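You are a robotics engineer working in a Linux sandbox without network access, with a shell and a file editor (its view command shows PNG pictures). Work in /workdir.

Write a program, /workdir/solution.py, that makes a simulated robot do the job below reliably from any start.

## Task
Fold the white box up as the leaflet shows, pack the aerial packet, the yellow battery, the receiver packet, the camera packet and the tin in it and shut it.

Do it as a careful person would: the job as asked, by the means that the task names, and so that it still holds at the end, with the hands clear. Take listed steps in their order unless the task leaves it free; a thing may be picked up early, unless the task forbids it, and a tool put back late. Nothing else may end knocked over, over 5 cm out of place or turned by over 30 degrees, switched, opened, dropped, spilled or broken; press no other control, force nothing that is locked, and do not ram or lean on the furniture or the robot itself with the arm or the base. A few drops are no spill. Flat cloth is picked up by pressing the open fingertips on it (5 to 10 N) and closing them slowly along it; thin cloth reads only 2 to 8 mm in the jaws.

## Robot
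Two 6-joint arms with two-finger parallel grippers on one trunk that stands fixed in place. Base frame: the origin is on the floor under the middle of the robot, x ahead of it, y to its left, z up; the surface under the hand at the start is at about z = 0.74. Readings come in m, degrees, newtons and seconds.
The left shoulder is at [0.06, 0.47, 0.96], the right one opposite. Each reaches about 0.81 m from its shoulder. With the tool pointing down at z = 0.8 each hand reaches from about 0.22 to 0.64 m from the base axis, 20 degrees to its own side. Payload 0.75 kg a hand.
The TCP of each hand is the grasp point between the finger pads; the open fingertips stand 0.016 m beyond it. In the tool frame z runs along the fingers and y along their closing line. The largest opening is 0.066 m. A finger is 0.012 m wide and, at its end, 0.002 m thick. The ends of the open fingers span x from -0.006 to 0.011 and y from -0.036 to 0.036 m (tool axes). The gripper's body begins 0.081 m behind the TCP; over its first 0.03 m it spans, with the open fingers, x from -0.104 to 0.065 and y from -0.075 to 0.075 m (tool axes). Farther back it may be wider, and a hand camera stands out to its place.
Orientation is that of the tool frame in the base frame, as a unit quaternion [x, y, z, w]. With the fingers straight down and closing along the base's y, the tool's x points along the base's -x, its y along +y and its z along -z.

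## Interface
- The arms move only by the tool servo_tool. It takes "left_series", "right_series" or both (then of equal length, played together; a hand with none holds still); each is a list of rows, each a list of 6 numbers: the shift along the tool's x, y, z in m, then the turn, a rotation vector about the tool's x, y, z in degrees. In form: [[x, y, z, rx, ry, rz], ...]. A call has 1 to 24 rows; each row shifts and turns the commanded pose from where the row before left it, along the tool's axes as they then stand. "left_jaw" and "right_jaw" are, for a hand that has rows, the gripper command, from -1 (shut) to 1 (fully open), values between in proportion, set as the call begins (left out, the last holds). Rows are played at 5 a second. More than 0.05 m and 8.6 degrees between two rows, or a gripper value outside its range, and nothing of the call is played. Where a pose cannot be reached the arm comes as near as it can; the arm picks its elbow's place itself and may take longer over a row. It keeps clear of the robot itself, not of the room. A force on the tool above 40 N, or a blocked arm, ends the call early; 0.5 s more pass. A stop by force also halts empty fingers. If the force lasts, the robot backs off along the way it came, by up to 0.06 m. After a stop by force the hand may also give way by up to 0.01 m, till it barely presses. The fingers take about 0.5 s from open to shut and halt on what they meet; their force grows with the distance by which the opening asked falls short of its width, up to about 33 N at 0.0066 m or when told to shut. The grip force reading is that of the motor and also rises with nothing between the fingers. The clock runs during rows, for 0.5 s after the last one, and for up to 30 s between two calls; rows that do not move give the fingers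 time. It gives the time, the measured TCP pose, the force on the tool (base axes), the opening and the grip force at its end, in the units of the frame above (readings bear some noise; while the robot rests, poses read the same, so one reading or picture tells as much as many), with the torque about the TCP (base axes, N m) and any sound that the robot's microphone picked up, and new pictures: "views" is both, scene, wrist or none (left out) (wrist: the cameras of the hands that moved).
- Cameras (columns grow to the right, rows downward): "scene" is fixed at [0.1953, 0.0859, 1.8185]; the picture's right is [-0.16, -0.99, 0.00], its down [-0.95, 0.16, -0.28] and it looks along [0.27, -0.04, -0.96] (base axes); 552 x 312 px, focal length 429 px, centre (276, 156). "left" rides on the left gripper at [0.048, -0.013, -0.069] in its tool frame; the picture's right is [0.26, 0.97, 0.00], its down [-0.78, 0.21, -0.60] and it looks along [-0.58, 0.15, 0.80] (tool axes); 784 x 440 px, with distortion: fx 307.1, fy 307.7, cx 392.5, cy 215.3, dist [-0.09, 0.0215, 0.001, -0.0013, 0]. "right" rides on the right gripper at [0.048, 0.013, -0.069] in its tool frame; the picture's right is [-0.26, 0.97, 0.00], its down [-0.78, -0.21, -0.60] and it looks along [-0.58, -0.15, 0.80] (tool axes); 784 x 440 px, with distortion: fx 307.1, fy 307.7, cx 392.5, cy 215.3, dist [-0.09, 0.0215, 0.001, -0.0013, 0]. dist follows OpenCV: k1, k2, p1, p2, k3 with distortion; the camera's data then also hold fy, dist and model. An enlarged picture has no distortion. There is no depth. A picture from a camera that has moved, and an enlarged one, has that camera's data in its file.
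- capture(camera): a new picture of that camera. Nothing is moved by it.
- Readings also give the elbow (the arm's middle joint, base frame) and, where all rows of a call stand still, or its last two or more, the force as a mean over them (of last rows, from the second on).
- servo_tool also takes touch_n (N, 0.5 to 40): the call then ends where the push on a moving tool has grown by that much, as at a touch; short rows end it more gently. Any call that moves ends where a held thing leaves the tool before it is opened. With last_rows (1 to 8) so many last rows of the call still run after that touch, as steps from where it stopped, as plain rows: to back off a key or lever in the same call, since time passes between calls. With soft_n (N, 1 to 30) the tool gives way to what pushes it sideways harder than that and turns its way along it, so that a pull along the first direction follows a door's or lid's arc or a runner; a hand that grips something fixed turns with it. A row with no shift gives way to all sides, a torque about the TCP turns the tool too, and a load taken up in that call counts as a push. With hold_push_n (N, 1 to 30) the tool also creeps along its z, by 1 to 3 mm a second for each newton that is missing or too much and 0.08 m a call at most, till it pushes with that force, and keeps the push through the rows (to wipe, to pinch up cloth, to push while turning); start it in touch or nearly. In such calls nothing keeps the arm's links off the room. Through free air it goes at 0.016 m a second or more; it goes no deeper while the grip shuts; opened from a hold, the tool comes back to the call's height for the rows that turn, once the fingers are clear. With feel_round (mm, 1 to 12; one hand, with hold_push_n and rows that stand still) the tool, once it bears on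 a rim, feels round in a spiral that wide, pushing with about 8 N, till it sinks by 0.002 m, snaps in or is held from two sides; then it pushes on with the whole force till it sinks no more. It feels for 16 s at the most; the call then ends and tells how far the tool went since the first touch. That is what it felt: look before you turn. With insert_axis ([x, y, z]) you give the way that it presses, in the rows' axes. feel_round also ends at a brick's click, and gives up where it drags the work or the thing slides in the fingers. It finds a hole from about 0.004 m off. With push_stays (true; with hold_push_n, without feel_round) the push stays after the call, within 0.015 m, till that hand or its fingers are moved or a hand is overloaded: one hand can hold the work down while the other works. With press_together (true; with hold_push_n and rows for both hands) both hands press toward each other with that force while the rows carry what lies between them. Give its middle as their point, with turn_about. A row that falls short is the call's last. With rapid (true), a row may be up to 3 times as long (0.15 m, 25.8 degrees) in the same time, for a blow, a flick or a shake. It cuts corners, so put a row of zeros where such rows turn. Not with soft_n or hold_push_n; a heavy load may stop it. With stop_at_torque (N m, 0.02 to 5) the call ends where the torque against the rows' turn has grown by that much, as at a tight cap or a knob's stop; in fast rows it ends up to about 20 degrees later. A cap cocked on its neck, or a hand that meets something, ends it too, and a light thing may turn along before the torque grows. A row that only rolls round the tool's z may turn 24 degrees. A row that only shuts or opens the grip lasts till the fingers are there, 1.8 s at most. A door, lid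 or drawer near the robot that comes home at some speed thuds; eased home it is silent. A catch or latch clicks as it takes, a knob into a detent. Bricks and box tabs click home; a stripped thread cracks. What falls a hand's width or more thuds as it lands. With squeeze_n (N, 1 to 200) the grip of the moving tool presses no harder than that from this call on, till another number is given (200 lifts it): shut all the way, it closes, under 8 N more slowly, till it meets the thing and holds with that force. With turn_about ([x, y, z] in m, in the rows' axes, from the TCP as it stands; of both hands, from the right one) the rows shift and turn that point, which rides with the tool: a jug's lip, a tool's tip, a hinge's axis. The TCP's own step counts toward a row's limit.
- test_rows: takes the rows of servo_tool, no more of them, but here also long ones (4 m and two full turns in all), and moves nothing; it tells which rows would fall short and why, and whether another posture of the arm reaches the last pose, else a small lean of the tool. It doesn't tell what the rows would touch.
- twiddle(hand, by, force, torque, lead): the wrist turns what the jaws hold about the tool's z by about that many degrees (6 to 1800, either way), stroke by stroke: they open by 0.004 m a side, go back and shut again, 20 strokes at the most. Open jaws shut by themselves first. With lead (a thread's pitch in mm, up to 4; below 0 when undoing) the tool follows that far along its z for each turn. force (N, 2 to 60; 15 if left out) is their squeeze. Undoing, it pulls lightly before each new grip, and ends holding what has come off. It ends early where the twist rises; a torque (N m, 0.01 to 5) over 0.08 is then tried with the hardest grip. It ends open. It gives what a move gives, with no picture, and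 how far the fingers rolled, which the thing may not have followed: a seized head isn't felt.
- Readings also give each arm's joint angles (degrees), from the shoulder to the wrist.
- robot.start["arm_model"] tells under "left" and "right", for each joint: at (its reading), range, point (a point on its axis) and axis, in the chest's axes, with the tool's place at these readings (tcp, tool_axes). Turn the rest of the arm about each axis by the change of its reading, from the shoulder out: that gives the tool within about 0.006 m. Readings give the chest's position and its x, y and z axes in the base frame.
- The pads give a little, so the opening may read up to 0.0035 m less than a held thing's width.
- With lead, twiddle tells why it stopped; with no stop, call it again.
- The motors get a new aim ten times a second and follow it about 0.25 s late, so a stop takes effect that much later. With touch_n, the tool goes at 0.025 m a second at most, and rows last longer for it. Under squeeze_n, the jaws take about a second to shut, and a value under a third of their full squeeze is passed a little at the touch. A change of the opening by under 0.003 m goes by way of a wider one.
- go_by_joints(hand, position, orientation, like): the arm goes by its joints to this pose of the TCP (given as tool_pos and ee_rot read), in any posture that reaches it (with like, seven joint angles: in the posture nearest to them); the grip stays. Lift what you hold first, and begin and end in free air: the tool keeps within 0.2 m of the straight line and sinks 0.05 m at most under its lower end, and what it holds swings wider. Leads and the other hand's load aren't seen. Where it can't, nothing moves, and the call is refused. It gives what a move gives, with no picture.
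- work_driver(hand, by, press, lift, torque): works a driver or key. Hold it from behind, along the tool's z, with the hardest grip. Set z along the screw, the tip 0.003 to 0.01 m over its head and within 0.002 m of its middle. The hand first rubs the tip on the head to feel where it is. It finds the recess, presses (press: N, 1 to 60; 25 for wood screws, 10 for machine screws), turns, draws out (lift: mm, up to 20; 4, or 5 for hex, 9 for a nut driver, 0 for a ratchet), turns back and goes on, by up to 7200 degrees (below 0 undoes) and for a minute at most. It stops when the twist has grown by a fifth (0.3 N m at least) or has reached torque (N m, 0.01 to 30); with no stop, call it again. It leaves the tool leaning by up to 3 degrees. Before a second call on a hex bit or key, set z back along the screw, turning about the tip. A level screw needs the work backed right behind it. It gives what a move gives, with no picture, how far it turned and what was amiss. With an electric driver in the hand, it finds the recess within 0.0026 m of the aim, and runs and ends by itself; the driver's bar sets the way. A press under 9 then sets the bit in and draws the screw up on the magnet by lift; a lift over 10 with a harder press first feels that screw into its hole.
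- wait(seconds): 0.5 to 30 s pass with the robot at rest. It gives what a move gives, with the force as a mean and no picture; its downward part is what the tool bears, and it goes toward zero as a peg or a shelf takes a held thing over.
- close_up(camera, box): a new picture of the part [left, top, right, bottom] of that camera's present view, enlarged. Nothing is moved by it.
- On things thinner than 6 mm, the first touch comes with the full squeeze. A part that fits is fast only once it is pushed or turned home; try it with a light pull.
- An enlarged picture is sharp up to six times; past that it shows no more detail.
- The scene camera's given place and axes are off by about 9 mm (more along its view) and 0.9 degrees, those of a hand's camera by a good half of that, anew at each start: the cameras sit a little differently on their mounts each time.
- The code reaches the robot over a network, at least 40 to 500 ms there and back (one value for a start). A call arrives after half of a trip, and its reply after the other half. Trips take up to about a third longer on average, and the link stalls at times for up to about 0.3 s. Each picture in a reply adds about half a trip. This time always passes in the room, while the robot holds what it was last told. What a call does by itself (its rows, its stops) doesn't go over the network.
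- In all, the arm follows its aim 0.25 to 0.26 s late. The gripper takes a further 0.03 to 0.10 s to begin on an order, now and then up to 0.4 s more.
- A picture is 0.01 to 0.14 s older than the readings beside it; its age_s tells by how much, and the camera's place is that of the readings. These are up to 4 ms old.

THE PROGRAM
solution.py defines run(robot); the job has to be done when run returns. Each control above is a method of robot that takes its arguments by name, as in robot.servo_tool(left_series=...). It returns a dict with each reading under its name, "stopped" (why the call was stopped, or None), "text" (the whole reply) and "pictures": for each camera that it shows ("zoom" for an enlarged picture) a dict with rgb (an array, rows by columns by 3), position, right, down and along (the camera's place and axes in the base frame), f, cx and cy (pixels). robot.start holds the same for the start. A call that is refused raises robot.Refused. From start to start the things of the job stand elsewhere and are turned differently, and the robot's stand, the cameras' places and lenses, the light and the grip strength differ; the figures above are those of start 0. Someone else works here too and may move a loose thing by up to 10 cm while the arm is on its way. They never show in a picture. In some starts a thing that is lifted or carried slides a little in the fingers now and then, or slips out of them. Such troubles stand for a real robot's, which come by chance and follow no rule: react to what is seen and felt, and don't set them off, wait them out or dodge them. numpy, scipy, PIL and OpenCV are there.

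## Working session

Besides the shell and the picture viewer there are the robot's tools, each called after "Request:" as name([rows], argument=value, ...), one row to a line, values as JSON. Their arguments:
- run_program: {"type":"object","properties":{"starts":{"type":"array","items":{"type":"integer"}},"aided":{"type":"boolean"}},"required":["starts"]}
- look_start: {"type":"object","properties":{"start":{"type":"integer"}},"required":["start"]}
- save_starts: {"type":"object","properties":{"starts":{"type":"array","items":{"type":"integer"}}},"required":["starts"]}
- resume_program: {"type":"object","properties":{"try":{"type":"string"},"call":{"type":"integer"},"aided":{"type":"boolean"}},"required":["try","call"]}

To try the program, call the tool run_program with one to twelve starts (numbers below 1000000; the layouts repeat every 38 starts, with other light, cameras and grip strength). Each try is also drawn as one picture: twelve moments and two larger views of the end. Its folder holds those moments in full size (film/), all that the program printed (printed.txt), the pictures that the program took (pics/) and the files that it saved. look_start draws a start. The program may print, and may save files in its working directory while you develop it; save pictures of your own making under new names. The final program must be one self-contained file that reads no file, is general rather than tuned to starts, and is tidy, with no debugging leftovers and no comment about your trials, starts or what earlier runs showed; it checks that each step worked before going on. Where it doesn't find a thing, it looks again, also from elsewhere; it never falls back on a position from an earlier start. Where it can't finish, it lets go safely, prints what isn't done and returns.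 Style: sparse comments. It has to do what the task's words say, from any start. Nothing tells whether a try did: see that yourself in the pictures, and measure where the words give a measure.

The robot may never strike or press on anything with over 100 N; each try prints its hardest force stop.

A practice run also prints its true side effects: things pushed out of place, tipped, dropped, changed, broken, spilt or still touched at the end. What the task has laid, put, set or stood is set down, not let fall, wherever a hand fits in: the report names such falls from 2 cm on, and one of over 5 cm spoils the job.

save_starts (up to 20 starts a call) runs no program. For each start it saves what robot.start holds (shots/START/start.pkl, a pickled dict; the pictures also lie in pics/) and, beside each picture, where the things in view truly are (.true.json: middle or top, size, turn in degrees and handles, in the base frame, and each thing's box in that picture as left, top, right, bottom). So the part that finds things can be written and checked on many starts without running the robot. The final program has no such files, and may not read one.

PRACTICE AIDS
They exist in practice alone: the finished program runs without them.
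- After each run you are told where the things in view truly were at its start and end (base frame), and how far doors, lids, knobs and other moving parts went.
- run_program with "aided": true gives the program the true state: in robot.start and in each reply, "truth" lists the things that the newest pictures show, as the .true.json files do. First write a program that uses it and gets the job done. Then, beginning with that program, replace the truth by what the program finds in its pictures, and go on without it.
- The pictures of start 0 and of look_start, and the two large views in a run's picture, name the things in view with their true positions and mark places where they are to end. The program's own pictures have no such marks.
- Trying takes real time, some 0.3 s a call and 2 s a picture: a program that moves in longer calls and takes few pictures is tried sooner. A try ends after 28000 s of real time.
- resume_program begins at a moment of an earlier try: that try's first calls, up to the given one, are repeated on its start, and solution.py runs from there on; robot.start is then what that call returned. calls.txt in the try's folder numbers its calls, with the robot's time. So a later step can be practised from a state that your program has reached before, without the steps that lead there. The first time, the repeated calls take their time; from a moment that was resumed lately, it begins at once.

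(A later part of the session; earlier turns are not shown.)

```bash
cd /workdir && cat main.py && cat mk.sh && cat cfg.py
```

```text
from pack import *

# ---------------------------------------------------------------- the job

class Job:
    def __init__(self, robot):
        self.bench = Bench(robot)
        self.packer = Packer(self.bench)
        self.angles = self.bench.world.angles

    def ensure(self, done, act, measure, tries=4):
        """Acts and measures till the result is there."""
        for attempt in range(tries):
            if done():
                return
            self.bench.attempt(lambda: act(attempt))
            self.bench.insist(measure)
        if not done():
            raise Trouble('it would not stay')

    def find(self):
        self.bench.insist(self.bench.calibrate)
        self.bench.insist(lambda: self.bench.find_props(self.packer.search(SLOTS, 2)))

    def measure_side(self, s):
        side, ears = SIDES[s] + ' side', [f'{SIDES[s]} {end} ear' for end in ENDS.values()]
        options = choices({side: range(0, 100, 4)})
        if max(self.angles[ear] for ear in ears) < 20:
            options = [{**option, **dict.fromkeys(ears, ear * (option[side] > 60))} for option in options for ear in (-4, -14, -26)]
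        self.bench.survey(-1, [45 * s, -30, 40], options)

    def sides(self):
        for s, side in SIDES.items():
            self.ensure(lambda: self.angles[side + ' side'] > 70, lambda _: fold_side(self.bench, s), lambda: self.measure_side(s))

    def ears(self):
        for end in (-1, 1):
            for s, side in SIDES.items():
                name = f'{side} {ENDS[end]} ear'
                options = choices({side + ' side': range(62, 95, 4), name: range(-90, 160, 6)})
                self.ensure(lambda: self.angles[name] > 74, lambda attempt: fold_ear(self.bench, s, end, 16 - 3 * attempt),
                            lambda: self.bench.survey(end, [45 * s, 70 * end, 30], options))

    def front(self):
        for s, side in SIDES.items():
            self.ensure(lambda: self.angles[side + ' side'] > 78, lambda _: fold_side(self.bench, s, 92, None), lambda: self.measure_side(s))
        options = [dict(front=a, rim=min(b, 45), inner=max(0, b - 45)) for a in range(0, 70, 6) for b in range(0, 130, 12)]
        options += [dict(front=90, rim=80, inner=b) for b in range(20, 101, 10)]

        def locked():
            return self.angles['front'] > 84 and self.angles['rim'] + self.angles['inner'] > 168

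        def measure():
            # Once both tabs were heard to click home, only the box's place is left to measure.
            if not locked():
                return self.bench.survey(-1, [0, -55, 30], options)
            self.bench.park(self.bench.arm(1))
            self.bench.locate()

        self.ensure(locked, lambda _: Roll(self.bench).run(), measure, 6)

    def wings(self):
        for s, side in SIDES.items():
            name = side + ' wing'
            self.ensure(lambda: self.angles[name] > 82, lambda attempt: fold_wing(self.bench, s, 150 + 3 * attempt),
                        lambda: self.bench.survey(1, [40 * s, 220, 30], choices({name: range(0, 116, 4)})))

    def flap(self):
        self.ensure(lambda: self.angles['flap'] > 42, lambda _: fold_flap(self.bench),
                    lambda: self.bench.survey(1, [0, 260, 20], choices({'flap': range(0, 100, 4)})))

    def lid(self):
        def measure():
            self.bench.survey(-1, [0, -20, 50], options, 0.3)

        def measure_open():
            self.bench.locate()
            measure()

        lid = Lid(self.bench)
        options = [dict(back=a, lid=b, flap=88 if a + b > 160 else 48) for a in range(0, 91, 6) for b in range(0, 97, 6)]
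        self.ensure(lambda: self.angles['back'] > 16, lambda _: lid.lift(), measure_open)
        self.ensure(lambda: self.angles['back'] + self.angles['lid'] > 172, lambda _: lid.shut(), measure)

    def steps(self):
        return [('find the blank and the things', self.find), ('make room for the folding', self.packer.clear),
                ('fold the sides up', self.sides), ('turn the ears in', self.ears), ('lock the front wall', self.front),
                ('fold the wings up', self.wings), ('fold the flap up', self.flap), ('pack the things', self.packer.pack),
                ('shut the lid', self.lid)]


def run(robot):
    job = Job(robot)
    steps = job.steps()
    try:
        while steps:
            steps[0][1]()
            steps.pop(0)
        print('The box is folded, packed and shut.')
    except Exception as error:
        print(f'Stopped ({error}). Not done:', ', '.join(what for what, _ in steps))
    job.bench.retreat()
    for arm in job.bench.rig.arms.values():
        job.bench.attempt(lambda: job.bench.park(arm))
#!/bin/bash
# joins the modules (and any further files) into solution.py
cd /workdir
cat core.py box.py eye.py hand.py fold.py pack.py main.py "$@" | grep -v -E '^from (core|box|eye|hand|fold|pack|main|dev) import' > solution.py; python3 -m py_compile solution.py
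CFG.update(stop=None,true_angles=False)
```

```bash
cd /workdir && cat mock.py | head -120; cat dev.py
```

```text
"""dry run on a kinematic stand-in, vision bypassed: python3 mock.py START... [-v]"""
import types,sys,json,io,contextlib
import dev
from dev import *
dev.MOCK=True; CFG.update(stop=None,first=None,true_angles=False)
class Refused(Exception): pass
LEAF={26:525}
def layout(n):
    T={}
    for c in ('left','right','scene'): T.update({t['name']:t for t in json.load(open(f'/workdir/shots/{n}/pics/000_{c}.true.json'))['things']})
    T.update(json.load(open('/workdir/extra.json')).get(str(n),{}))
    return T
class Mock:
    Refused=Refused
    def __init__(s,n):
        s.start=pickle.load(open(f'/workdir/shots/{n}/start.pkl','rb')); s.T=layout(n); s.num=n; s.seen=set()
        s.a={h:types.SimpleNamespace(pose=Arm(h,s.start).pose,q=Arm(h,s.start).q,width=0.066) for h in SIGN}; s.t=0; s.n=0; s.pics=0
    def rep(s):
        r=dict(s.start); s.n+=1; r['t']=s.t; r['stopped']=None; r['text']='t:'
        for h,a in s.a.items():
            r[h+'_tool_pos']=list(a.pose[0]); r[h+'_ee_rot']=list(Rotation.from_matrix(a.pose[1]).as_quat()); r[h+'_joint angles']=list(np.insert(a.q,2,0)); r[h+'_width']=a.width
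        return r
    def chk(s,h):
        a=s.a[h]; q=inverse(h,a.pose,a.q); w=[]
        if q is None: w.append('unreachable')
        else:
            if (q<LIMITS[:,0]+2).any() or (q>LIMITS[:,1]-2).any(): w.append(f'limit {I(q)}')
            if abs(q-a.q).max()>35 and s.servo: w.append(f'singular {I(q)}')
            if q[2]<31: w.append(f'stretched {q[2]:.0f}')
            a.q=q
        B={k:hull(k,x.pose,x.width) for k,x in s.a.items()}; c=clearance(B['left'],B['right'])
        if c<0.008: w.append(f'hands {c*1000:.0f}')
        b=B[h][:8]
        if (b[:,2]-b[:,3]).min()<TABLE+0.003: w.append('table')
        bb=B[h]; d=np.hypot(np.maximum(bb[:,0]-0.175,0),np.maximum(bb[:,2]-0.835,0))-bb[:,3]
        if d.min()<0.006: w.append(f'platform {d.min()*1000:.0f}')
        for k,p in props(s.num).items():
            d=(Prop(k,p).distance(1000*bb[:,:3])-1000*bb[:,3]).min()
            if d<12: w.append(f'{k} {d:.0f}')
        if not w: return
        where=[f'{f.name}:{f.lineno}' for f in traceback.extract_stack() if f.filename.split('/')[-1] in('fold.py','pack.py','hand.py') and f.name not in('move','press','go','<lambda>')][-3:]
        key=(tuple(where),h,tuple(x.split()[0] for x in w))
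        if key not in s.seen: sys.stderr.write(f'  {s.num}: call {s.n} {h} {w} {where}\n')
        s.seen.add(key)
    def servo_tool(s,**k):
        s.servo=True; n=0
        for i in range(24):
            for h,a in s.a.items():
                rows=k.get(h+'_series') or []
                if h+'_jaw' in k:
                    a.width=0.033*(k[h+'_jaw']+1)
                    f=[f for f,_ in traceback.walk_stack(None) if f.f_code.co_name=='transfer' and 'width' in f.f_locals] if a.width<0.001 and i==0 else []
                    if f: a.width=f[0].f_locals['width']/1000; k.pop(h+'_jaw')
                if i<len(rows):
                    n=i+1; r=np.array(rows[i]); assert np.linalg.norm(r[:3])<=0.05 and np.linalg.norm(r[3:])<=8.6
                    a.pose=(a.pose[0]+a.pose[1]@r[:3],a.pose[1]@rexp(np.radians(r[3:]))); s.chk(h)
        s.t+=.8+.2*n
        return s.rep()
    def go_by_joints(s,hand,position,orientation,like=None):
        s.servo=False; a=s.a[hand]; goal=(np.array(position),Rotation.from_quat(orientation).as_matrix())
        for q in np.linspace(a.q,inverse(hand,goal),6)[1:]: a.pose=forward(hand,q); a.q=q; s.chk(hand)
        a.pose=goal; s.t+=2; return s.rep()
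    def wait(s,seconds): s.t+=seconds; return s.rep()
    def capture(s,camera): s.pics+=1; return s.rep()
Arm.lag=lambda s,q,h:np.zeros(6); Arm.STIFFNESS=np.full(6,1e9); Arm.feel=lambda s,p=None:-s.load
Spy.save=lambda s,w:None
def fit(w,view,doubt=None,angles=None,guess=None,skip=()):
    a={**w.angles,**(angles or {})}
    return types.SimpleNamespace(good=True,share=1,count=100,change=np.zeros(21),cover=np.eye(21),angles=a,free=[],spread={k:1 for k in NAMES})
World.fit=fit
def scan(w,view,names,*a,**k):
    f=fit(w,view)
    for k in names[0]:
        if f.angles[k]>45 or k in('inner','rim') and f.angles['front']>45: f.angles[k]={'front':90,'rim':80,'inner':100,'flap':52,'back':88,'lid':92}.get(k,85)
    return f
_scan=World.scan
World.scan=scan
def search(w,view):
    if M.found: return w.place.copy()
    b=M.T['white box']; return np.array([b['centre'][0]*1000,b['centre'][1]*1000,(b['yaw']+90)%180-90])
World.search=search
_fb=Bench.find_box
def fb(b,arm,mirrors=None):
    v=_fb(b,arm,[np.diag([1.,-1 if M.num in(24,30) else 1,1])]); M.found=True; return v
Bench.find_box=fb
def adj(b,v): b.world.mounts[v.side]=given_mount(v.side); b.world.clearest[v.side]=48; b.world.tints[v.side]=0
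Bench.adjust_camera=adj
PP=pickle.load(open('/workdir/cal/props.pkl','rb'))
def props(n): return PP[n] or dict(leaflet=(640,-50,0),parcel=(683,430,4))
World.spot_prop=lambda w,name,views:(Prop(name,props(M.num)[name]),40)
def spot(w,view,wanted=()):
    out={}; pose=w.camera(view)
    for k in SIZES:
        if k in w.things: t=w.things[k]
        elif k in M.T: t=Thing(k,np.array(M.T[k]['centre'])*1000,M.T[k]['yaw'],SIZES[k])
        else: print('no truth for',k); t=Thing(k,(400,450 if k in list(SIZES)[::2][:2] or 'cam' in k else -450,751),0,SIZES[k])
        if view.shows(view.project(t.corners(),pose)).all() and ((t.corners()-pose[0])@pose[1][:,2]>0).all(): out[k]=t
    return out
World.spot_things=spot
Packer.check=lambda s:None
_latch=Roll.latch
Roll.latch=lambda s:_latch(s) or True
if __name__=='__main__':
    os.makedirs('/tmp/mock',exist_ok=True); os.chdir('/tmp/mock')
    for n in [int(a) for a in sys.argv[1:] if a.isdigit()]:
        M=Mock(n); M.found=False; buf=io.StringIO(); t0=time.time()
        with contextlib.redirect_stdout(sys.stdout if '-v' in sys.argv else buf): dev.run(M)
        print(n,'calls',M.n,'time',round(M.t),'pictures',M.pics,f'cpu {time.time()-t0:.0f}',[l[:150] for l in buf.getvalue().split('\n') if 'FAILED' in l or 'again' in l or 'no truth' in l][:4],'transfers',buf.getvalue().count('transfer'))
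from main import *
import pickle,os,hashlib,traceback,time,copy
np.set_printoptions(precision=1,suppress=True,linewidth=200)
CFG=dict(stop=None,first=None,true_angles=False,verbose=1)
exec(open('/workdir/cfg.py').read())
def I(v): return '['+' '.join(f'{x:.0f}' for x in np.ravel(v))+']'
def short(k): return ''.join(w[0] for w in k.split()).upper() if ' ' in k else k
class Spy:
    def __init__(s,robot):
        s.robot,s.Refused,s.start=robot,robot.Refused,robot.start; s.n=0; s.last=robot.start; s.t=robot.start['t']; s.truth=robot.start.get('truth') or []; s.log=open('log.txt','w'); s.shots=[]; s.job=None; s.fmax=0
    def say(s,*a,loud=False):
        line=f'{s.n:4d} '+' '.join(str(x) for x in a); s.log.write(line+'\n'); s.log.flush()
        if loud and (MOCK or 'FAILED' in line or 'DONE' in line): print(line)
    def __getattr__(s,name):
        def call(**k):
            try: r=getattr(s.robot,name)(**k)
            except s.Refused as e:
                s.n+=1; s.say('REFUSED',name,str(e)[:150],loud=True); raise
            s.n+=1
            if 't' in r: s.last=r; s.t=r['t']
            if r.get('truth'): s.truth=r['truth']
            if r.get('stopped'): s.say('!!',r['stopped'][:100],loud='left the tool' not in r['stopped'])
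            for l in r['text'].split('\n'):
                if 'heard' in l or 'out of reach' in l: s.say('>>',l[:140],loud=True)
            return r
        return call
    def names(s):
        flip=s.job.bench.world.mirror[1,1]<0
        TN={'front':'front wall','rim':'wall top','inner':'inner wall','back':'back wall','lid':'lid','flap':'lid flap'}
        for a,b in (('near','right' if flip else 'left'),('far','left' if flip else 'right')):
            for c,d in (('side','side'),('front ear','front ear'),('back ear','back ear'),('wing','lid wing')): TN[a+' '+c]=b+' '+d
        return TN
    def angles(s):
        now={t['name'][10:]:t['now'] for t in s.truth if 'now' in t}
        return {k:now[v] for k,v in s.names().items() if v in now}
    def box(s):
        for t in s.truth:
            if t['name']=='white box': return np.array([t['centre'][0]*1000,t['centre'][1]*1000,(t['yaw']+90)%180-90])
    def key(s): return '/workdir/ck/'+hashlib.md5(repr([round(s.last['t'],1),np.round(s.last['left_tool_pos'],3).tolist(),np.round(s.last['right_tool_pos'],3).tolist()]).encode()).hexdigest()[:12]+'.pkl'
    def save(s,what):
        j=s.job; b=j.bench; w=b.world; b.rig.wait(0.5)
        st=dict(n=s.n,stage=s.stage,world={k:v for k,v in vars(w).items() if k not in('rig','things')},things={k:(t.name,t.centre,t.yaw,t.size) for k,t in w.things.items()},
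            bench={k:(v.side if isinstance(v,Arm) else v) for k,v in vars(b).items() if k not in('rig','world','overviews')},props=[(p.name,p.place) for p in b.rig.props],arms={k:vars(a) for k,a in b.rig.arms.items()},
            job={k:v for k,v in vars(j).items() if k not in ('bench','packer','angles')})
        pickle.dump(st,open(s.key(),'wb')); s.say('CK',what,f't={s.t:.0f}'); pickle.dump(s.shots,open('shots.pkl','wb'))
    def load(s):
        import glob
        def far(f):
            st=pickle.load(open(f,'rb')); return sum(np.linalg.norm(st['arms'][k]['told'][0]-s.last[k+'_tool_pos'])+0.001*abs(st['arms'][k]['joints']-s.job.bench.rig.arms[k].joints).sum() for k in SIGN)+(CFG.get('n',st['n'])!=st['n'])
        f=s.key() if os.path.exists(s.key()) else min(glob.glob('/workdir/ck/*.pkl'),key=far)
        print('checkpoint',f,far(f),s.last['t'])
        st=pickle.load(open(f,'rb')); j=s.job; b=j.bench; w=b.world; s.n=st['n']
        w.angles.update(st['world'].pop('angles')); vars(w).update(st['world']); w.things.update({k:Thing(*t) for k,t in st['things'].items()})
        vars(b).update(st['bench']); b.holder=b.rig.arms.get(b.holder); vars(j).update(st['job'])
        for k,a in b.rig.arms.items(): vars(a).update(st['arms'][k])
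        b.rig.props=[Prop(*p) for p in st.get('props',[])]
        return st['stage']
SPY=None
def after(cls,name):
    def deco(f):
        old=getattr(cls,name)
        def new(self,*a,**k):
            r=old(self,*a,**k); f(self,r,*a,**k); return r
        setattr(cls,name,new)
    return deco
def before(cls,name):
    def deco(f):
        old=getattr(cls,name)
        def new(self,*a,**k):
            f(self,*a,**k); return old(self,*a,**k)
        setattr(cls,name,new)
    return deco
def angs(d): return ' '.join(f'{short(k)}={v:.0f}' for k,v in d.items() if abs(v)>0.5)
@after(Bench,'shoot')
def _(b,v,arm):
    w=b.world; caller=[f.name for f in traceback.extract_stack()[:-2] if f.name not in('new','<lambda>')][-3:]
    SPY.shots.append(copy.deepcopy(dict(n=SPY.n,side=v.side,joints=v.joints,width=v.width,balls=v.balls,caller=caller,world={k:x for k,x in vars(w).items() if k not in('rig','things')},truth=SPY.truth,angles=SPY.angles(),box=SPY.box())))
    SPY.say('shot',v.side[0],'/'.join(caller),'true',angs(SPY.angles()))
@after(World,'fit')
def _(w,f,view,*a,**k):
    if CFG['verbose']>1: SPY.say(f'  fit {f.share:.2f} {f.count}')
@after(World,'accept')
def _(w,r,f):
    T=SPY.angles(); tb=SPY.box()
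    SPY.say(f'  accept {f.share:.2f} {f.count} place',w.place,'err',w.place-tb if tb is not None else '',' '.join(f'{short(k)}={w.angles[k]:.0f}'+(f'({T[k]:.0f})' if k in T else '') for k in f.free))
@after(Bench,'track')
def _(b,r,*a,**k):
    if not r: SPY.say('  TRACK FAILED',loud=True)
@after(Bench,'survey')
def _(b,r,end,target,options=None,share=0):
    T=SPY.angles(); w=b.world; names=list(options[0]) if options else []
    SPY.say('survey',' '.join(f'{short(k)}={w.angles[k]:.0f}'+(f'({T[k]:.0f})' if k in T else '') for k in names),'<<<'*any(abs(w.angles[k]-T.get(k,w.angles[k]))>4 for k in names))
    if CFG['true_angles']: w.angles.update(T)
@before(World,'scan')
def _(w,view,options): SPY.shots[-1]['options']=options
@before(Bench,'slide')
def _(b,goal): SPY.say('slide',b.world.place,'->',goal)
@after(Bench,'hold')
def _(b,r,arm,*a,**k): SPY.say('hold',arm.side[0],I(b.where(arm)),'down',round(b.down),I(b.felt(arm)))
@after(Bench,'move')
def _(b,r,paths,*a,**k):
    if CFG['verbose']: SPY.say('   ',' | '.join(f"{x.side[0]} {I(b.where(x))} w{1000*x.width:.0f} F{I(b.felt(x))} raw{np.linalg.norm(x.force):.0f}" for x in b.rig.arms.values() if x in paths or x is b.holder),angs(SPY.angles()))
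@after(Lever,'pry')
def _(l,r,*a): SPY.say('pry',l.name,a,r,f'turned {l.turned:.0f} push {l.push:.0f} give {l.give:.0f}',angs(SPY.angles()),loud=not r)
@after(Packer,'note')
def _(p,seen,view,wanted):
    T={t['name']:t for t in SPY.truth}
    SPY.say('  things',' | '.join(f"{k[:3]} {I(t.centre[:2])}{t.yaw:.0f}"+(f" e{I(t.centre[:2]-1000*np.array(T[k]['centre'][:2]))}{wrap(2*(t.yaw-T[k]['yaw']))/2:.0f}" if k in T else '')+'*'*int(t.size[1]<t.size[2]) for k,t in seen.items()))
@after(Packer,'transfer')
def _(p,r,name,*a,**k): SPY.say('transfer',name,r,I(p.world.to_box(p.things[name].centre)),loud=True)
@before(Job,'ensure')
def _(j,done,*a,**k):
    if not done(): SPY.save('ensure')
@before(Packer,'pack_one')
def _(p,*a,**k): SPY.save('pack_one')
@after(Lever,'bear_down')
def _(l,r,*a): SPY.say('bear',l.name,f'{azimuth(l.tip()-[0,1.5])+2.4:.1f}',I(l.force()),angs(SPY.angles()))
@after(Roll,'step')
def _(l,r,leading,backing,*a,**k):
    A=SPY.angles(); tip=l.tip()
    if 'inner' not in A: return
    up=180-A['front']; c=np.array([0,1.5])+47.9*ray(up)+6.9*ray(up-A['rim']); d=up-A['rim']-A['inner']
    SPY.say('roll',f"{A['front']:.0f}/{A['rim']:.0f}/{A['inner']:.0f} s{A.get('near side',0):.0f},{A.get('far side',0):.0f} e{A.get('near front ear',0):.0f},{A.get('far front ear',0):.0f} r{(tip-c)@ray(d):.0f} g{(tip-c)@ray(d+90)-1.5:.0f} m{I(leading-tip)} L{I(l.load)} F{I(l.bench.felt(l.arm)[1:])}")
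@after(Bench,'locate')
def _(b,r): SPY.say('locate',b.world.place)
@after(Roll,'latch')
def _(l,r): SPY.say('latch',r,angs(SPY.angles()),loud=True)
@after(Packer,'lower')
def _(p,r,arm,pose): SPY.say('  lower',r,'miss',I(1000*(arm.pose[0]-pose[0])),'F',I(arm.feel()),f'w{1000*arm.width:.0f} at',I(1000*pose[0]))
@before(Packer,'draw_near')
def _(p,name): SPY.save('draw_near '+name)
_print=print
def print(*a):
    if a and str(a[0]).startswith('Trying'): SPY.say(*a)
    if MOCK or not str(a[0]).startswith('Trying'): _print(*a)
def run(robot):
    global SPY
    SPY=spy=Spy(robot); spy.job=job=Job(spy); steps=job.steps(); i=0
    if robot.start['t']>0.5: i=spy.load()
    if CFG['first'] is not None: i=CFG['first']
    try:
        for spy.stage in range(i,len(steps) if CFG['stop'] is None else CFG['stop']):
            spy.say('==',steps[spy.stage][0],f't={spy.t:.0f}',loud=True)
            if spy.stage: spy.save('stage')
            steps[spy.stage][1]()
        spy.stage+=1; spy.save('end'); spy.say('DONE',f't={spy.t:.0f}',loud=True)
    except Exception as e:
        spy.say('FAILED',repr(e),' < '.join(f'{f.name}:{f.lineno}' for f in traceback.extract_tb(e.__traceback__)[::-1] if f.name not in('new','<lambda>')),loud=True)
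        if MOCK and not isinstance(e,Trouble): raise
    pickle.dump(spy.shots,open('shots.pkl','wb'))
    job.bench.retreat(); job.bench.park(*job.bench.rig.arms.values())
MOCK=False
```

```bash
cd /workdir && cat core.py box.py
```

```text
import contextlib
import itertools
import math
import numpy as np
import cv2
from scipy.ndimage import maximum_filter1d
from scipy.optimize import least_squares
from scipy.spatial.transform import Rotation

TABLE = 0.74
SIGN = {'left': -1.0, 'right': 1.0}
SHOULDER = {'left': np.array([0.06, 0.47, 0.96]), 'right': np.array([0.06, -0.47, 0.96])}
LIMITS = np.array([[-175, 175], [-104, 70], [2, 178], [-175, 175], [-105, 126], [-175, 175]], float)
UPPER, FORE, WRIST = np.array([0.0595, 0.0, 0.3]), 0.3, 0.1997
TIP = np.array([0.003, 0.0, 0.016])
OPEN = 66
X, Y, Z = np.eye(3)


class Trouble(Exception):
    pass


# ---------------------------------------------------------------- geometry

def sin(a):
    return math.sin(math.radians(a))


def cos(a):
    return math.cos(math.radians(a))


def ry(a):
    return np.array([[cos(a), 0, sin(a)], [0, 1, 0], [-sin(a), 0, cos(a)]])


def rz(a):
    return np.array([[cos(a), -sin(a), 0], [sin(a), cos(a), 0], [0, 0, 1]])


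def rexp(v):
    return cv2.Rodrigues(np.asarray(v, float))[0]


def rlog(R):
    return Rotation.from_matrix(R).as_rotvec()


def unit(v):
    v = np.asarray(v, float)
    return v / np.linalg.norm(v)


def wrap(a):
    return (a + 180) % 360 - 180


def azimuth(v):
    return math.degrees(math.atan2(v[1], v[0]))


def frame(z, x):
    z = unit(z)
    x = unit(x - z * np.dot(x, z))
    return np.column_stack([x, np.cross(z, x), z])


def pointing(toward, tilt):
    """A tool that points down and, by tilt, toward an azimuth; it closes across that, with its camera below."""
    return rz(toward) @ ry(180 - tilt)


def links(side, q):
    s = SIGN[side]
    R = rz(s * q[0]) @ ry(q[1])
    elbow = SHOULDER[side] + R @ UPPER
    R = R @ ry(q[2])
    wrist = elbow + FORE * R[:, 2]
    R = R @ rz(s * q[3]) @ ry(q[4]) @ rz(s * q[5])
    return elbow, wrist, wrist + WRIST * R[:, 2], R


def forward(side, q):
    return links(side, q)[2:]


def inverse(side, pose, near=None):
    p, R = pose[:2]
    s = SIGN[side]
    w = p - WRIST * R[:, 2] - SHOULDER[side]
    a, off = math.hypot(UPPER[0], UPPER[2]), math.atan2(UPPER[0], UPPER[2])
    d = np.linalg.norm(w)
    if d > a + FORE - 0.002 or d < 0.1:
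        return None
    q0 = math.degrees(math.atan2(w[1], w[0]))
    q1 = math.degrees(math.atan2(math.hypot(w[0], w[1]), w[2]) - math.acos((d * d + a * a - FORE ** 2) / (2 * a * d)) - off)
    q2 = math.degrees(math.acos((d * d - a * a - FORE ** 2) / (2 * a * FORE)) + off)
    M = (rz(q0) @ ry(q1 + q2)).T @ R
    q3 = math.degrees(math.atan2(M[1, 2], M[0, 2]))
    q4 = math.degrees(math.acos(min(1.0, max(-1.0, M[2, 2]))))
    q5 = math.degrees(math.atan2(M[2, 1], -M[2, 0]))
    q = np.array([s * q0, q1, q2, s * q3, q4, s * q5])
    if near is None:
        return q
    both = [q, q * [1, 1, 1, 1, -1, 1] + [0, 0, 0, 180, 0, 180]]
    both = [near + wrap(c - near) for c in both]
    return min(both, key=lambda c: abs(c - near)[3:].sum())


def jacobian(side, q):
    p, R = forward(side, q)
    J = np.zeros((6, 6))
    for i, e in enumerate(np.eye(6)):
        p1, R1 = forward(side, q + 0.01 * e)
        J[:, i] = np.r_[p1 - p, rlog(R1 @ R.T)] / math.radians(0.01)
    return J


def blend(a, b, t):
    return a[0] + t * (b[0] - a[0]), a[1] @ rexp(t * rlog(a[1].T @ b[1]))


def gap(a, b):
    return np.linalg.norm(a[0] - b[0]), math.degrees(np.linalg.norm(rlog(a[1].T @ b[1])))


def hull(side, pose, width):
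    """Balls (x, y, z, radius) that cover a hand and its forearm."""
    balls = [(0, y, -0.098, 0.03) for y in (-0.046, 0, 0.046)]
    balls += [(-0.076, 0, -0.105, 0.033), (-0.04, 0, -0.11, 0.026), (0.05, 0.013 * SIGN[side], -0.075, 0.018),
              (0, 0, -0.14, 0.042), (0, 0, -0.2, 0.05)]
    for s in (-1, 1):
        balls += [(0.002, s * (width / 2 + y), z, r) for y, z, r in
                  ((0.001, 0.011, 0.006), (0.002, -0.002, 0.008), (0.004, -0.02, 0.011), (0.007, -0.045, 0.016), (0.009, -0.07, 0.021))]
    balls = np.array(balls)
    balls[:, :3] = balls[:, :3] @ pose[1].T + pose[0]
    q = inverse(side, pose)
    if q is None:
        return balls
    elbow, wrist = links(side, q)[:2]
    return np.vstack([balls] + [np.r_[wrist + t * (elbow - wrist), 0.045] for t in (0.2, 0.4, 0.6)])


def clearance(a, b):
    return (np.linalg.norm(a[:, None, :3] - b[None, :, :3], axis=2) - a[:, None, 3] - b[None, :, 3]).min()


# ---------------------------------------------------------------- arms

REST = {side: (np.array([0.36, -0.27 * s, 0.95]), np.diag([-1.0, 1, -1])) for side, s in SIGN.items()}


class Arm:
    """One arm: its readings, its commanded pose and a model of the give and play in its joints."""

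    STIFFNESS = np.array([140.0, 265.0, 230.0, 40.0, 54.0, 20.0])
    FRICTION = np.array([0.5, 4.0, 1.8, 0.15, 0.2, 0.2])

    def __init__(self, side, reading):
        self.side = side
        self.offset, self.heading = np.zeros(6), np.zeros(6)
        self.read(reading)
        self.halt()

    def read(self, r):
        s = self.side
        self.told = np.array(r[s + '_tool_pos']), Rotation.from_quat(r[s + '_ee_rot']).as_matrix()
        self.joints = np.delete(np.array(r[s + '_joint angles'], float), 2)
        self.force, self.moment = np.array(r[s + '_ft_force']), np.array(r[s + '_moment'])
        self.width = r[s + '_width']

    @property
    def q(self):
        return self.joints + self.offset

    @property
    def pose(self):
        return forward(self.side, self.q)

    def halt(self):
        self.command, self.goal, self.load = self.told, self.pose, np.zeros(3)

    def correct(self, offset):
        """Takes on new joint offsets; the goal stays the place that the arm was sent to."""
        q = inverse(self.side, self.goal, self.q)
        self.goal = forward(self.side, (self.q if q is None else q) + offset - self.offset)
        self.offset = offset

    def levers(self, q, point=TIP):
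        """The joints' torques for each newton at a point of the tool."""
        J = jacobian(self.side, q)
        return J[:3].T + np.cross(J[3:].T, forward(self.side, q)[1] @ point)

    def feel(self, point=TIP):
        """The force on a point of the tool, trusting most the joints that have least friction."""
        torques = jacobian(self.side, self.joints).T @ np.r_[self.force, self.moment]
        return np.linalg.lstsq(self.levers(self.joints, point) / self.FRICTION[:, None], torques / self.FRICTION, rcond=None)[0]

    def lag(self, q, heading):
        """Where the joints come to rest relative to their command."""
        elbow, wrist, tcp, _ = links(self.side, q)
        out = rz(SIGN[self.side] * q[0])[:, 0]
        r1, r2, r3 = (elbow - SHOULDER[self.side]) @ out, (wrist - elbow) @ out, (tcp - wrist) @ out
        load1, load2 = 2.07 * r1 + 1.26 * r2 + 0.44 * r3, 1.26 * r2 + 0.44 * r3
        rising = np.array([-0.13, 0.6 * load1 - 0.3, -0.2, 0, -0.2, 0])
        falling = np.array([0.2, 3.2 * load1 - 0.3, 0.15 + 1.5 * load2, 0, 0.2, 0])
        lag = np.where(heading > 0, rising, np.where(heading < 0, falling, (rising + falling) / 2))
        if abs(q[4]) < 10:
            lag[4] = 0
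        return lag

    def aim(self, q, heading, load=None):
        give = 0 if load is None else np.degrees(self.levers(q) @ load / self.STIFFNESS)
        return forward(self.side, q - self.offset - self.lag(q, heading) + give)

    def anchor(self):
        """After a move through free air the readings tell where the command stands."""
        self.command = self.aim(self.q, self.heading)

    def commands(self, steps):
        """For each wanted pose and push: a command that takes up the play (or None), and the command that gets there."""
        last = inverse(self.side, self.goal, self.q)
        last = self.q if last is None else last
        out, q = [], last if self.load.any() else self.q
        for p, R, load in steps:
            want = inverse(self.side, (p, R), last)
            if want is None:
                raise Trouble('a pose is out of reach')
            moves = abs(want - q) > 0.08
            heading = np.where(moves, np.sign(want - q), self.heading)
            turned = (heading != self.heading)[1:3].any()
            out.append((self.aim(last, heading, self.load) if turned else None, self.aim(want, heading, load)))
            q, last, self.heading, self.load = np.where(moves, want, q), want, heading, load
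        return out


class Rig:
    """Both arms behind one move call."""

    def __init__(self, robot):
        self.robot = robot
        self.arms = {s: Arm(s, robot.start) for s in SIGN}
        self.clicks, self.props = 0, []

    def take(self, reply):
        for arm in self.arms.values():
            arm.read(reply)
        self.clicks += sum(line.count('click') for line in reply['text'].split('\n') if 'heard' in line)
        return reply

    def other(self, arm):
        return next(a for a in self.arms.values() if a is not arm)

    def halt(self):
        for arm in self.arms.values():
            arm.halt()

    def wait(self, seconds):
        self.take(self.robot.wait(seconds=seconds))

    def leeway(self, side, pose, width, burden=0):
        """How far a hand, and a load of this radius at its fingertips, stay from the props."""
        balls = np.vstack([hull(side, pose, width), np.r_[pose[0] + pose[1] @ TIP, burden]])
        return min(((prop.distance(1000 * balls[:, :3]) / 1000 - balls[:, 3]).min() for prop in self.props), default=1)

    def retraction(self, arm, pose, margin, burden=0):
        """How far toward the robot a pose has to be drawn to keep a margin from the props."""
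        return next((d for d in np.arange(0, 0.3, 0.01) if self.leeway(arm.side, (pose[0] - d * X, pose[1]), arm.width, burden) > margin), 0)

    def skirt(self, arm, way, burden=0):
        """The way itself if it keeps clear of the props; else one that bends round them."""
        along = np.r_[0, np.cumsum([gap(a, b)[0] for a, b in zip(way, way[1:])])]
        first, last = (self.leeway(arm.side, way[i], arm.width, burden) for i in (0, -1))
        margins = np.minimum(0.028, np.minimum(first + 0.2 * along, last + 0.2 * (along[-1] - along))) - 0.004
        shifts = maximum_filter1d([self.retraction(arm, pose, margin, burden) for pose, margin in zip(way, margins)], 3)
        return [(p - d * X, R) for (p, R), d in zip(way, shifts)] + way[-1:] if shifts.any() else way

    def sweep(self, arm, pose):
        """The poses that a move by the joints passes through."""
        q = inverse(arm.side, pose)
        if q is None:
            raise Trouble('a pose is out of reach')
        return [forward(arm.side, between) for between in np.linspace(arm.q, q, 16)]

    def jump(self, arm, pose):
        way, q, reply = self.sweep(arm, pose), inverse(arm.side, pose), None
        aim, clear = arm.aim(q, np.zeros(6)), self.skirt(arm, way)
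        if clear is way:
            with contextlib.suppress(self.robot.Refused):
                reply = self.take(self.robot.go_by_joints(hand=arm.side, position=aim[0].tolist(), like=np.insert(q, 2, 0).tolist(),
                                                          orientation=Rotation.from_matrix(aim[1]).as_quat().tolist()))
        if reply is None:
            stop = self.move({arm: clear})
            if stop:
                raise Trouble(stop)
            return
        if reply['stopped']:
            self.halt()
            raise Trouble(reply['stopped'])
        arm.command, arm.goal, arm.heading, arm.load = aim, pose[:2], np.zeros(6), np.zeros(3)

    def room(self, arm, poses):
        """The least distance from the other hand on a way by joints through these poses."""
        other = self.other(arm)
        still = hull(other.side, other.pose, other.width)
        stops = [arm.q] + [inverse(arm.side, pose) for pose in poses]
        if any(q is None for q in stops):
            return -1
        return min(clearance(hull(arm.side, forward(arm.side, q), arm.width), still)
                   for a, b in zip(stops, stops[1:]) for q in np.linspace(a, b, 12))

    def travel(self, arm, pose):
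        """Goes through free air to a pose, round the other hand if need be."""
        aside = np.array([0, -0.13 * SIGN[arm.side], 0.03])
        out, back = ((p + aside - self.retraction(arm, (p + aside, R), 0.03) * X, R) for p, R in (arm.goal, pose[:2]))
        ways = [[pose], [out, back, pose], [out, REST[arm.side], back, pose], [REST[arm.side], pose]]
        enough = min(0.025, self.room(arm, [arm.pose]), -1 if inverse(arm.side, pose) is None else self.apart(arm, pose)) - 0.003
        for stop in next((w for w in ways if self.room(arm, w) >= enough), max(ways, key=lambda w: self.room(arm, w))):
            self.jump(arm, stop)

    def apart(self, arm, pose):
        other = self.other(arm)
        return clearance(hull(arm.side, pose, arm.width), hull(other.side, other.pose, other.width))

    def move(self, paths, step=0.035, turn=7.0, jaws=None, rest=0, free=True, **options):
        """Leads each arm through its poses, which may end with a force to exert. Returns why it was stopped, or None."""
        paths = {a: [(*p, np.zeros(3))[:3] for p in (path if isinstance(path, list) else [path])] for a, path in paths.items()}
        fine = {a: [] for a in paths}
        at = {a: (*a.goal, a.load) for a in paths}
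        for k in range(max(len(p) for p in paths.values())):
            to = {a: p[min(k, len(p) - 1)] for a, p in paths.items()}
            sizes = [np.r_[gap(at[a], to[a]), np.linalg.norm(to[a][2] - at[a][2])] / (step, turn, 5) for a in paths]
            n = max(1, math.ceil(np.max(sizes) - 1e-6))
            for a in paths:
                fine[a] += [(*blend(at[a], to[a], t), (1 - t) * at[a][2] + t * to[a][2]) for t in np.arange(1, n + 1) / n]
            at = to
        planned = {a: a.commands(fine[a]) for a in paths}
        series = {a: [a.command] for a in paths}
        for k in range(len(next(iter(fine.values())))):
            if any(planned[a][k][0] is not None for a in paths):
                self.extend(series, {a: planned[a][k][0] or series[a][-1] for a in paths})
            self.extend(series, {a: planned[a][k][1] for a in paths})
        rows = {a: [[float(v) for v in np.r_[u[1].T @ (w[0] - u[0]), np.degrees(rlog(u[1].T @ w[1]))]]
                    for u, w in zip(s, s[1:])] + [[0.0] * 6] * rest for a, s in series.items()}
        for a, width in (jaws or {}).items():
            options[a.side + '_jaw'] = float(np.clip(2 * width / OPEN - 1, -1, 1))
        for i in range(0, len(next(iter(rows.values()))), 24):
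            chunk = {a.side + '_series': r[i:i + 24] for a, r in rows.items()}
            reply = self.take(self.robot.servo_tool(**chunk, **options))
            short = 'out of reach' in reply['text']
            if reply['stopped'] or short:
                for a in self.arms.values() if reply['stopped'] else paths:
                    a.halt()
                return reply['stopped'] or [line for line in reply['text'].split('\n') if 'out of reach' in line][0]
        for a in paths:
            a.command, a.goal = series[a][-1], at[a][:2]
            if free and not a.load.any():
                a.anchor()
        return None

    @staticmethod
    def extend(series, to):
        n = max(1, *(math.ceil(max(np.divide(gap(s[-1], to[a]), (0.049, 8.4)))) for a, s in series.items()))
        for a, s in series.items():
            last = s[-1]
            s += [blend(last, to[a], (i + 1) / n) for i in range(n)]
from core import *

# ---------------------------------------------------------------- the box
# Its frame: origin under the middle of the floor, y toward the lid, z up; millimetres.

CARD = 3.0


def both(half):
    return half + [(-x, y) for x, y in half[::-1]]


def blank():
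    """Each panel: its parent, a point of its crease, its outward direction and its outline in the flat."""
    panels = {
        'floor': (None, None, None, both([(101.5, -81.7), (101.5, 81.6)])),
        'front': ('floor', (0, -81.7), -Y, both([(103.1, -81.7), (103.1, -129.6)])),
        'rim': ('front', (0, -129.6), -Y, both([(99, -129.6), (98.6, -136.5)])),
        'inner': ('rim', (0, -136.5), -Y, both([(98.6, -136.5), (96, -182.7), (73.4, -182.7), (71.5, -185.6),
                                                (40.5, -185.6), (38.7, -182.7)])),
        'back': ('floor', (0, 81.6), Y, both([(101.9, 81.6), (101.9, 129.6)])),
        'lid': ('back', (0, 129.6), Y, both([(97.9, 129.6), (97.9, 282.6)])),
        'flap': ('lid', (0, 282.6), Y, both([(92.7, 282.6), (80.8, 322.8)]))}
    for s, name in ((-1, 'near'), (1, 'far')):
        for part, parent, crease, out, outline in (
                ('side', 'floor', (101.5, 0), s * X, [(101.5, -78.3), (149.7, -78.3), (149.7, 78.3), (101.5, 78.3)]),
                ('front ear', name + ' side', (0, -78.3), -Y,
                 [(105.1, -78.3), (105.1, -138.4), (138, -138.4), (147.8, -118.5), (147.8, -78.3)]),
                ('back ear', name + ' side', (0, 78.3), Y,
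                 [(105.1, 78.3), (105.1, 133.7), (138, 133.7), (147.8, 113.6), (147.8, 78.3)]),
                ('wing', 'lid', (97.1, 0), s * X, [(97.1, 136.6), (105.6, 138), (113.1, 142.6), (120.8, 151.2),
                                                  (129.1, 164.1), (137.4, 180.1), (137.4, 260.8), (97.1, 276.6)])):
            panels[name + ' ' + part] = (parent, (s * crease[0], crease[1]), out, [(s * x, y) for x, y in outline])
    return panels


PANELS = blank()


def spin(axis, angle):
    return rexp(unit(axis) * math.radians(angle))


def panel_frame(name, angles):
    """Turn and shift that take a panel from the flat blank to its folded place."""
    parent, crease, out, _ = PANELS[name]
    if parent is None:
        return np.eye(3), np.zeros(3)
    R, p = panel_frame(parent, angles)
    Q = spin(np.cross(out, Z), angles[name])
    pivot = np.array([*crease, CARD / 2])
    return R @ Q, p + R @ (pivot - Q @ pivot)
```

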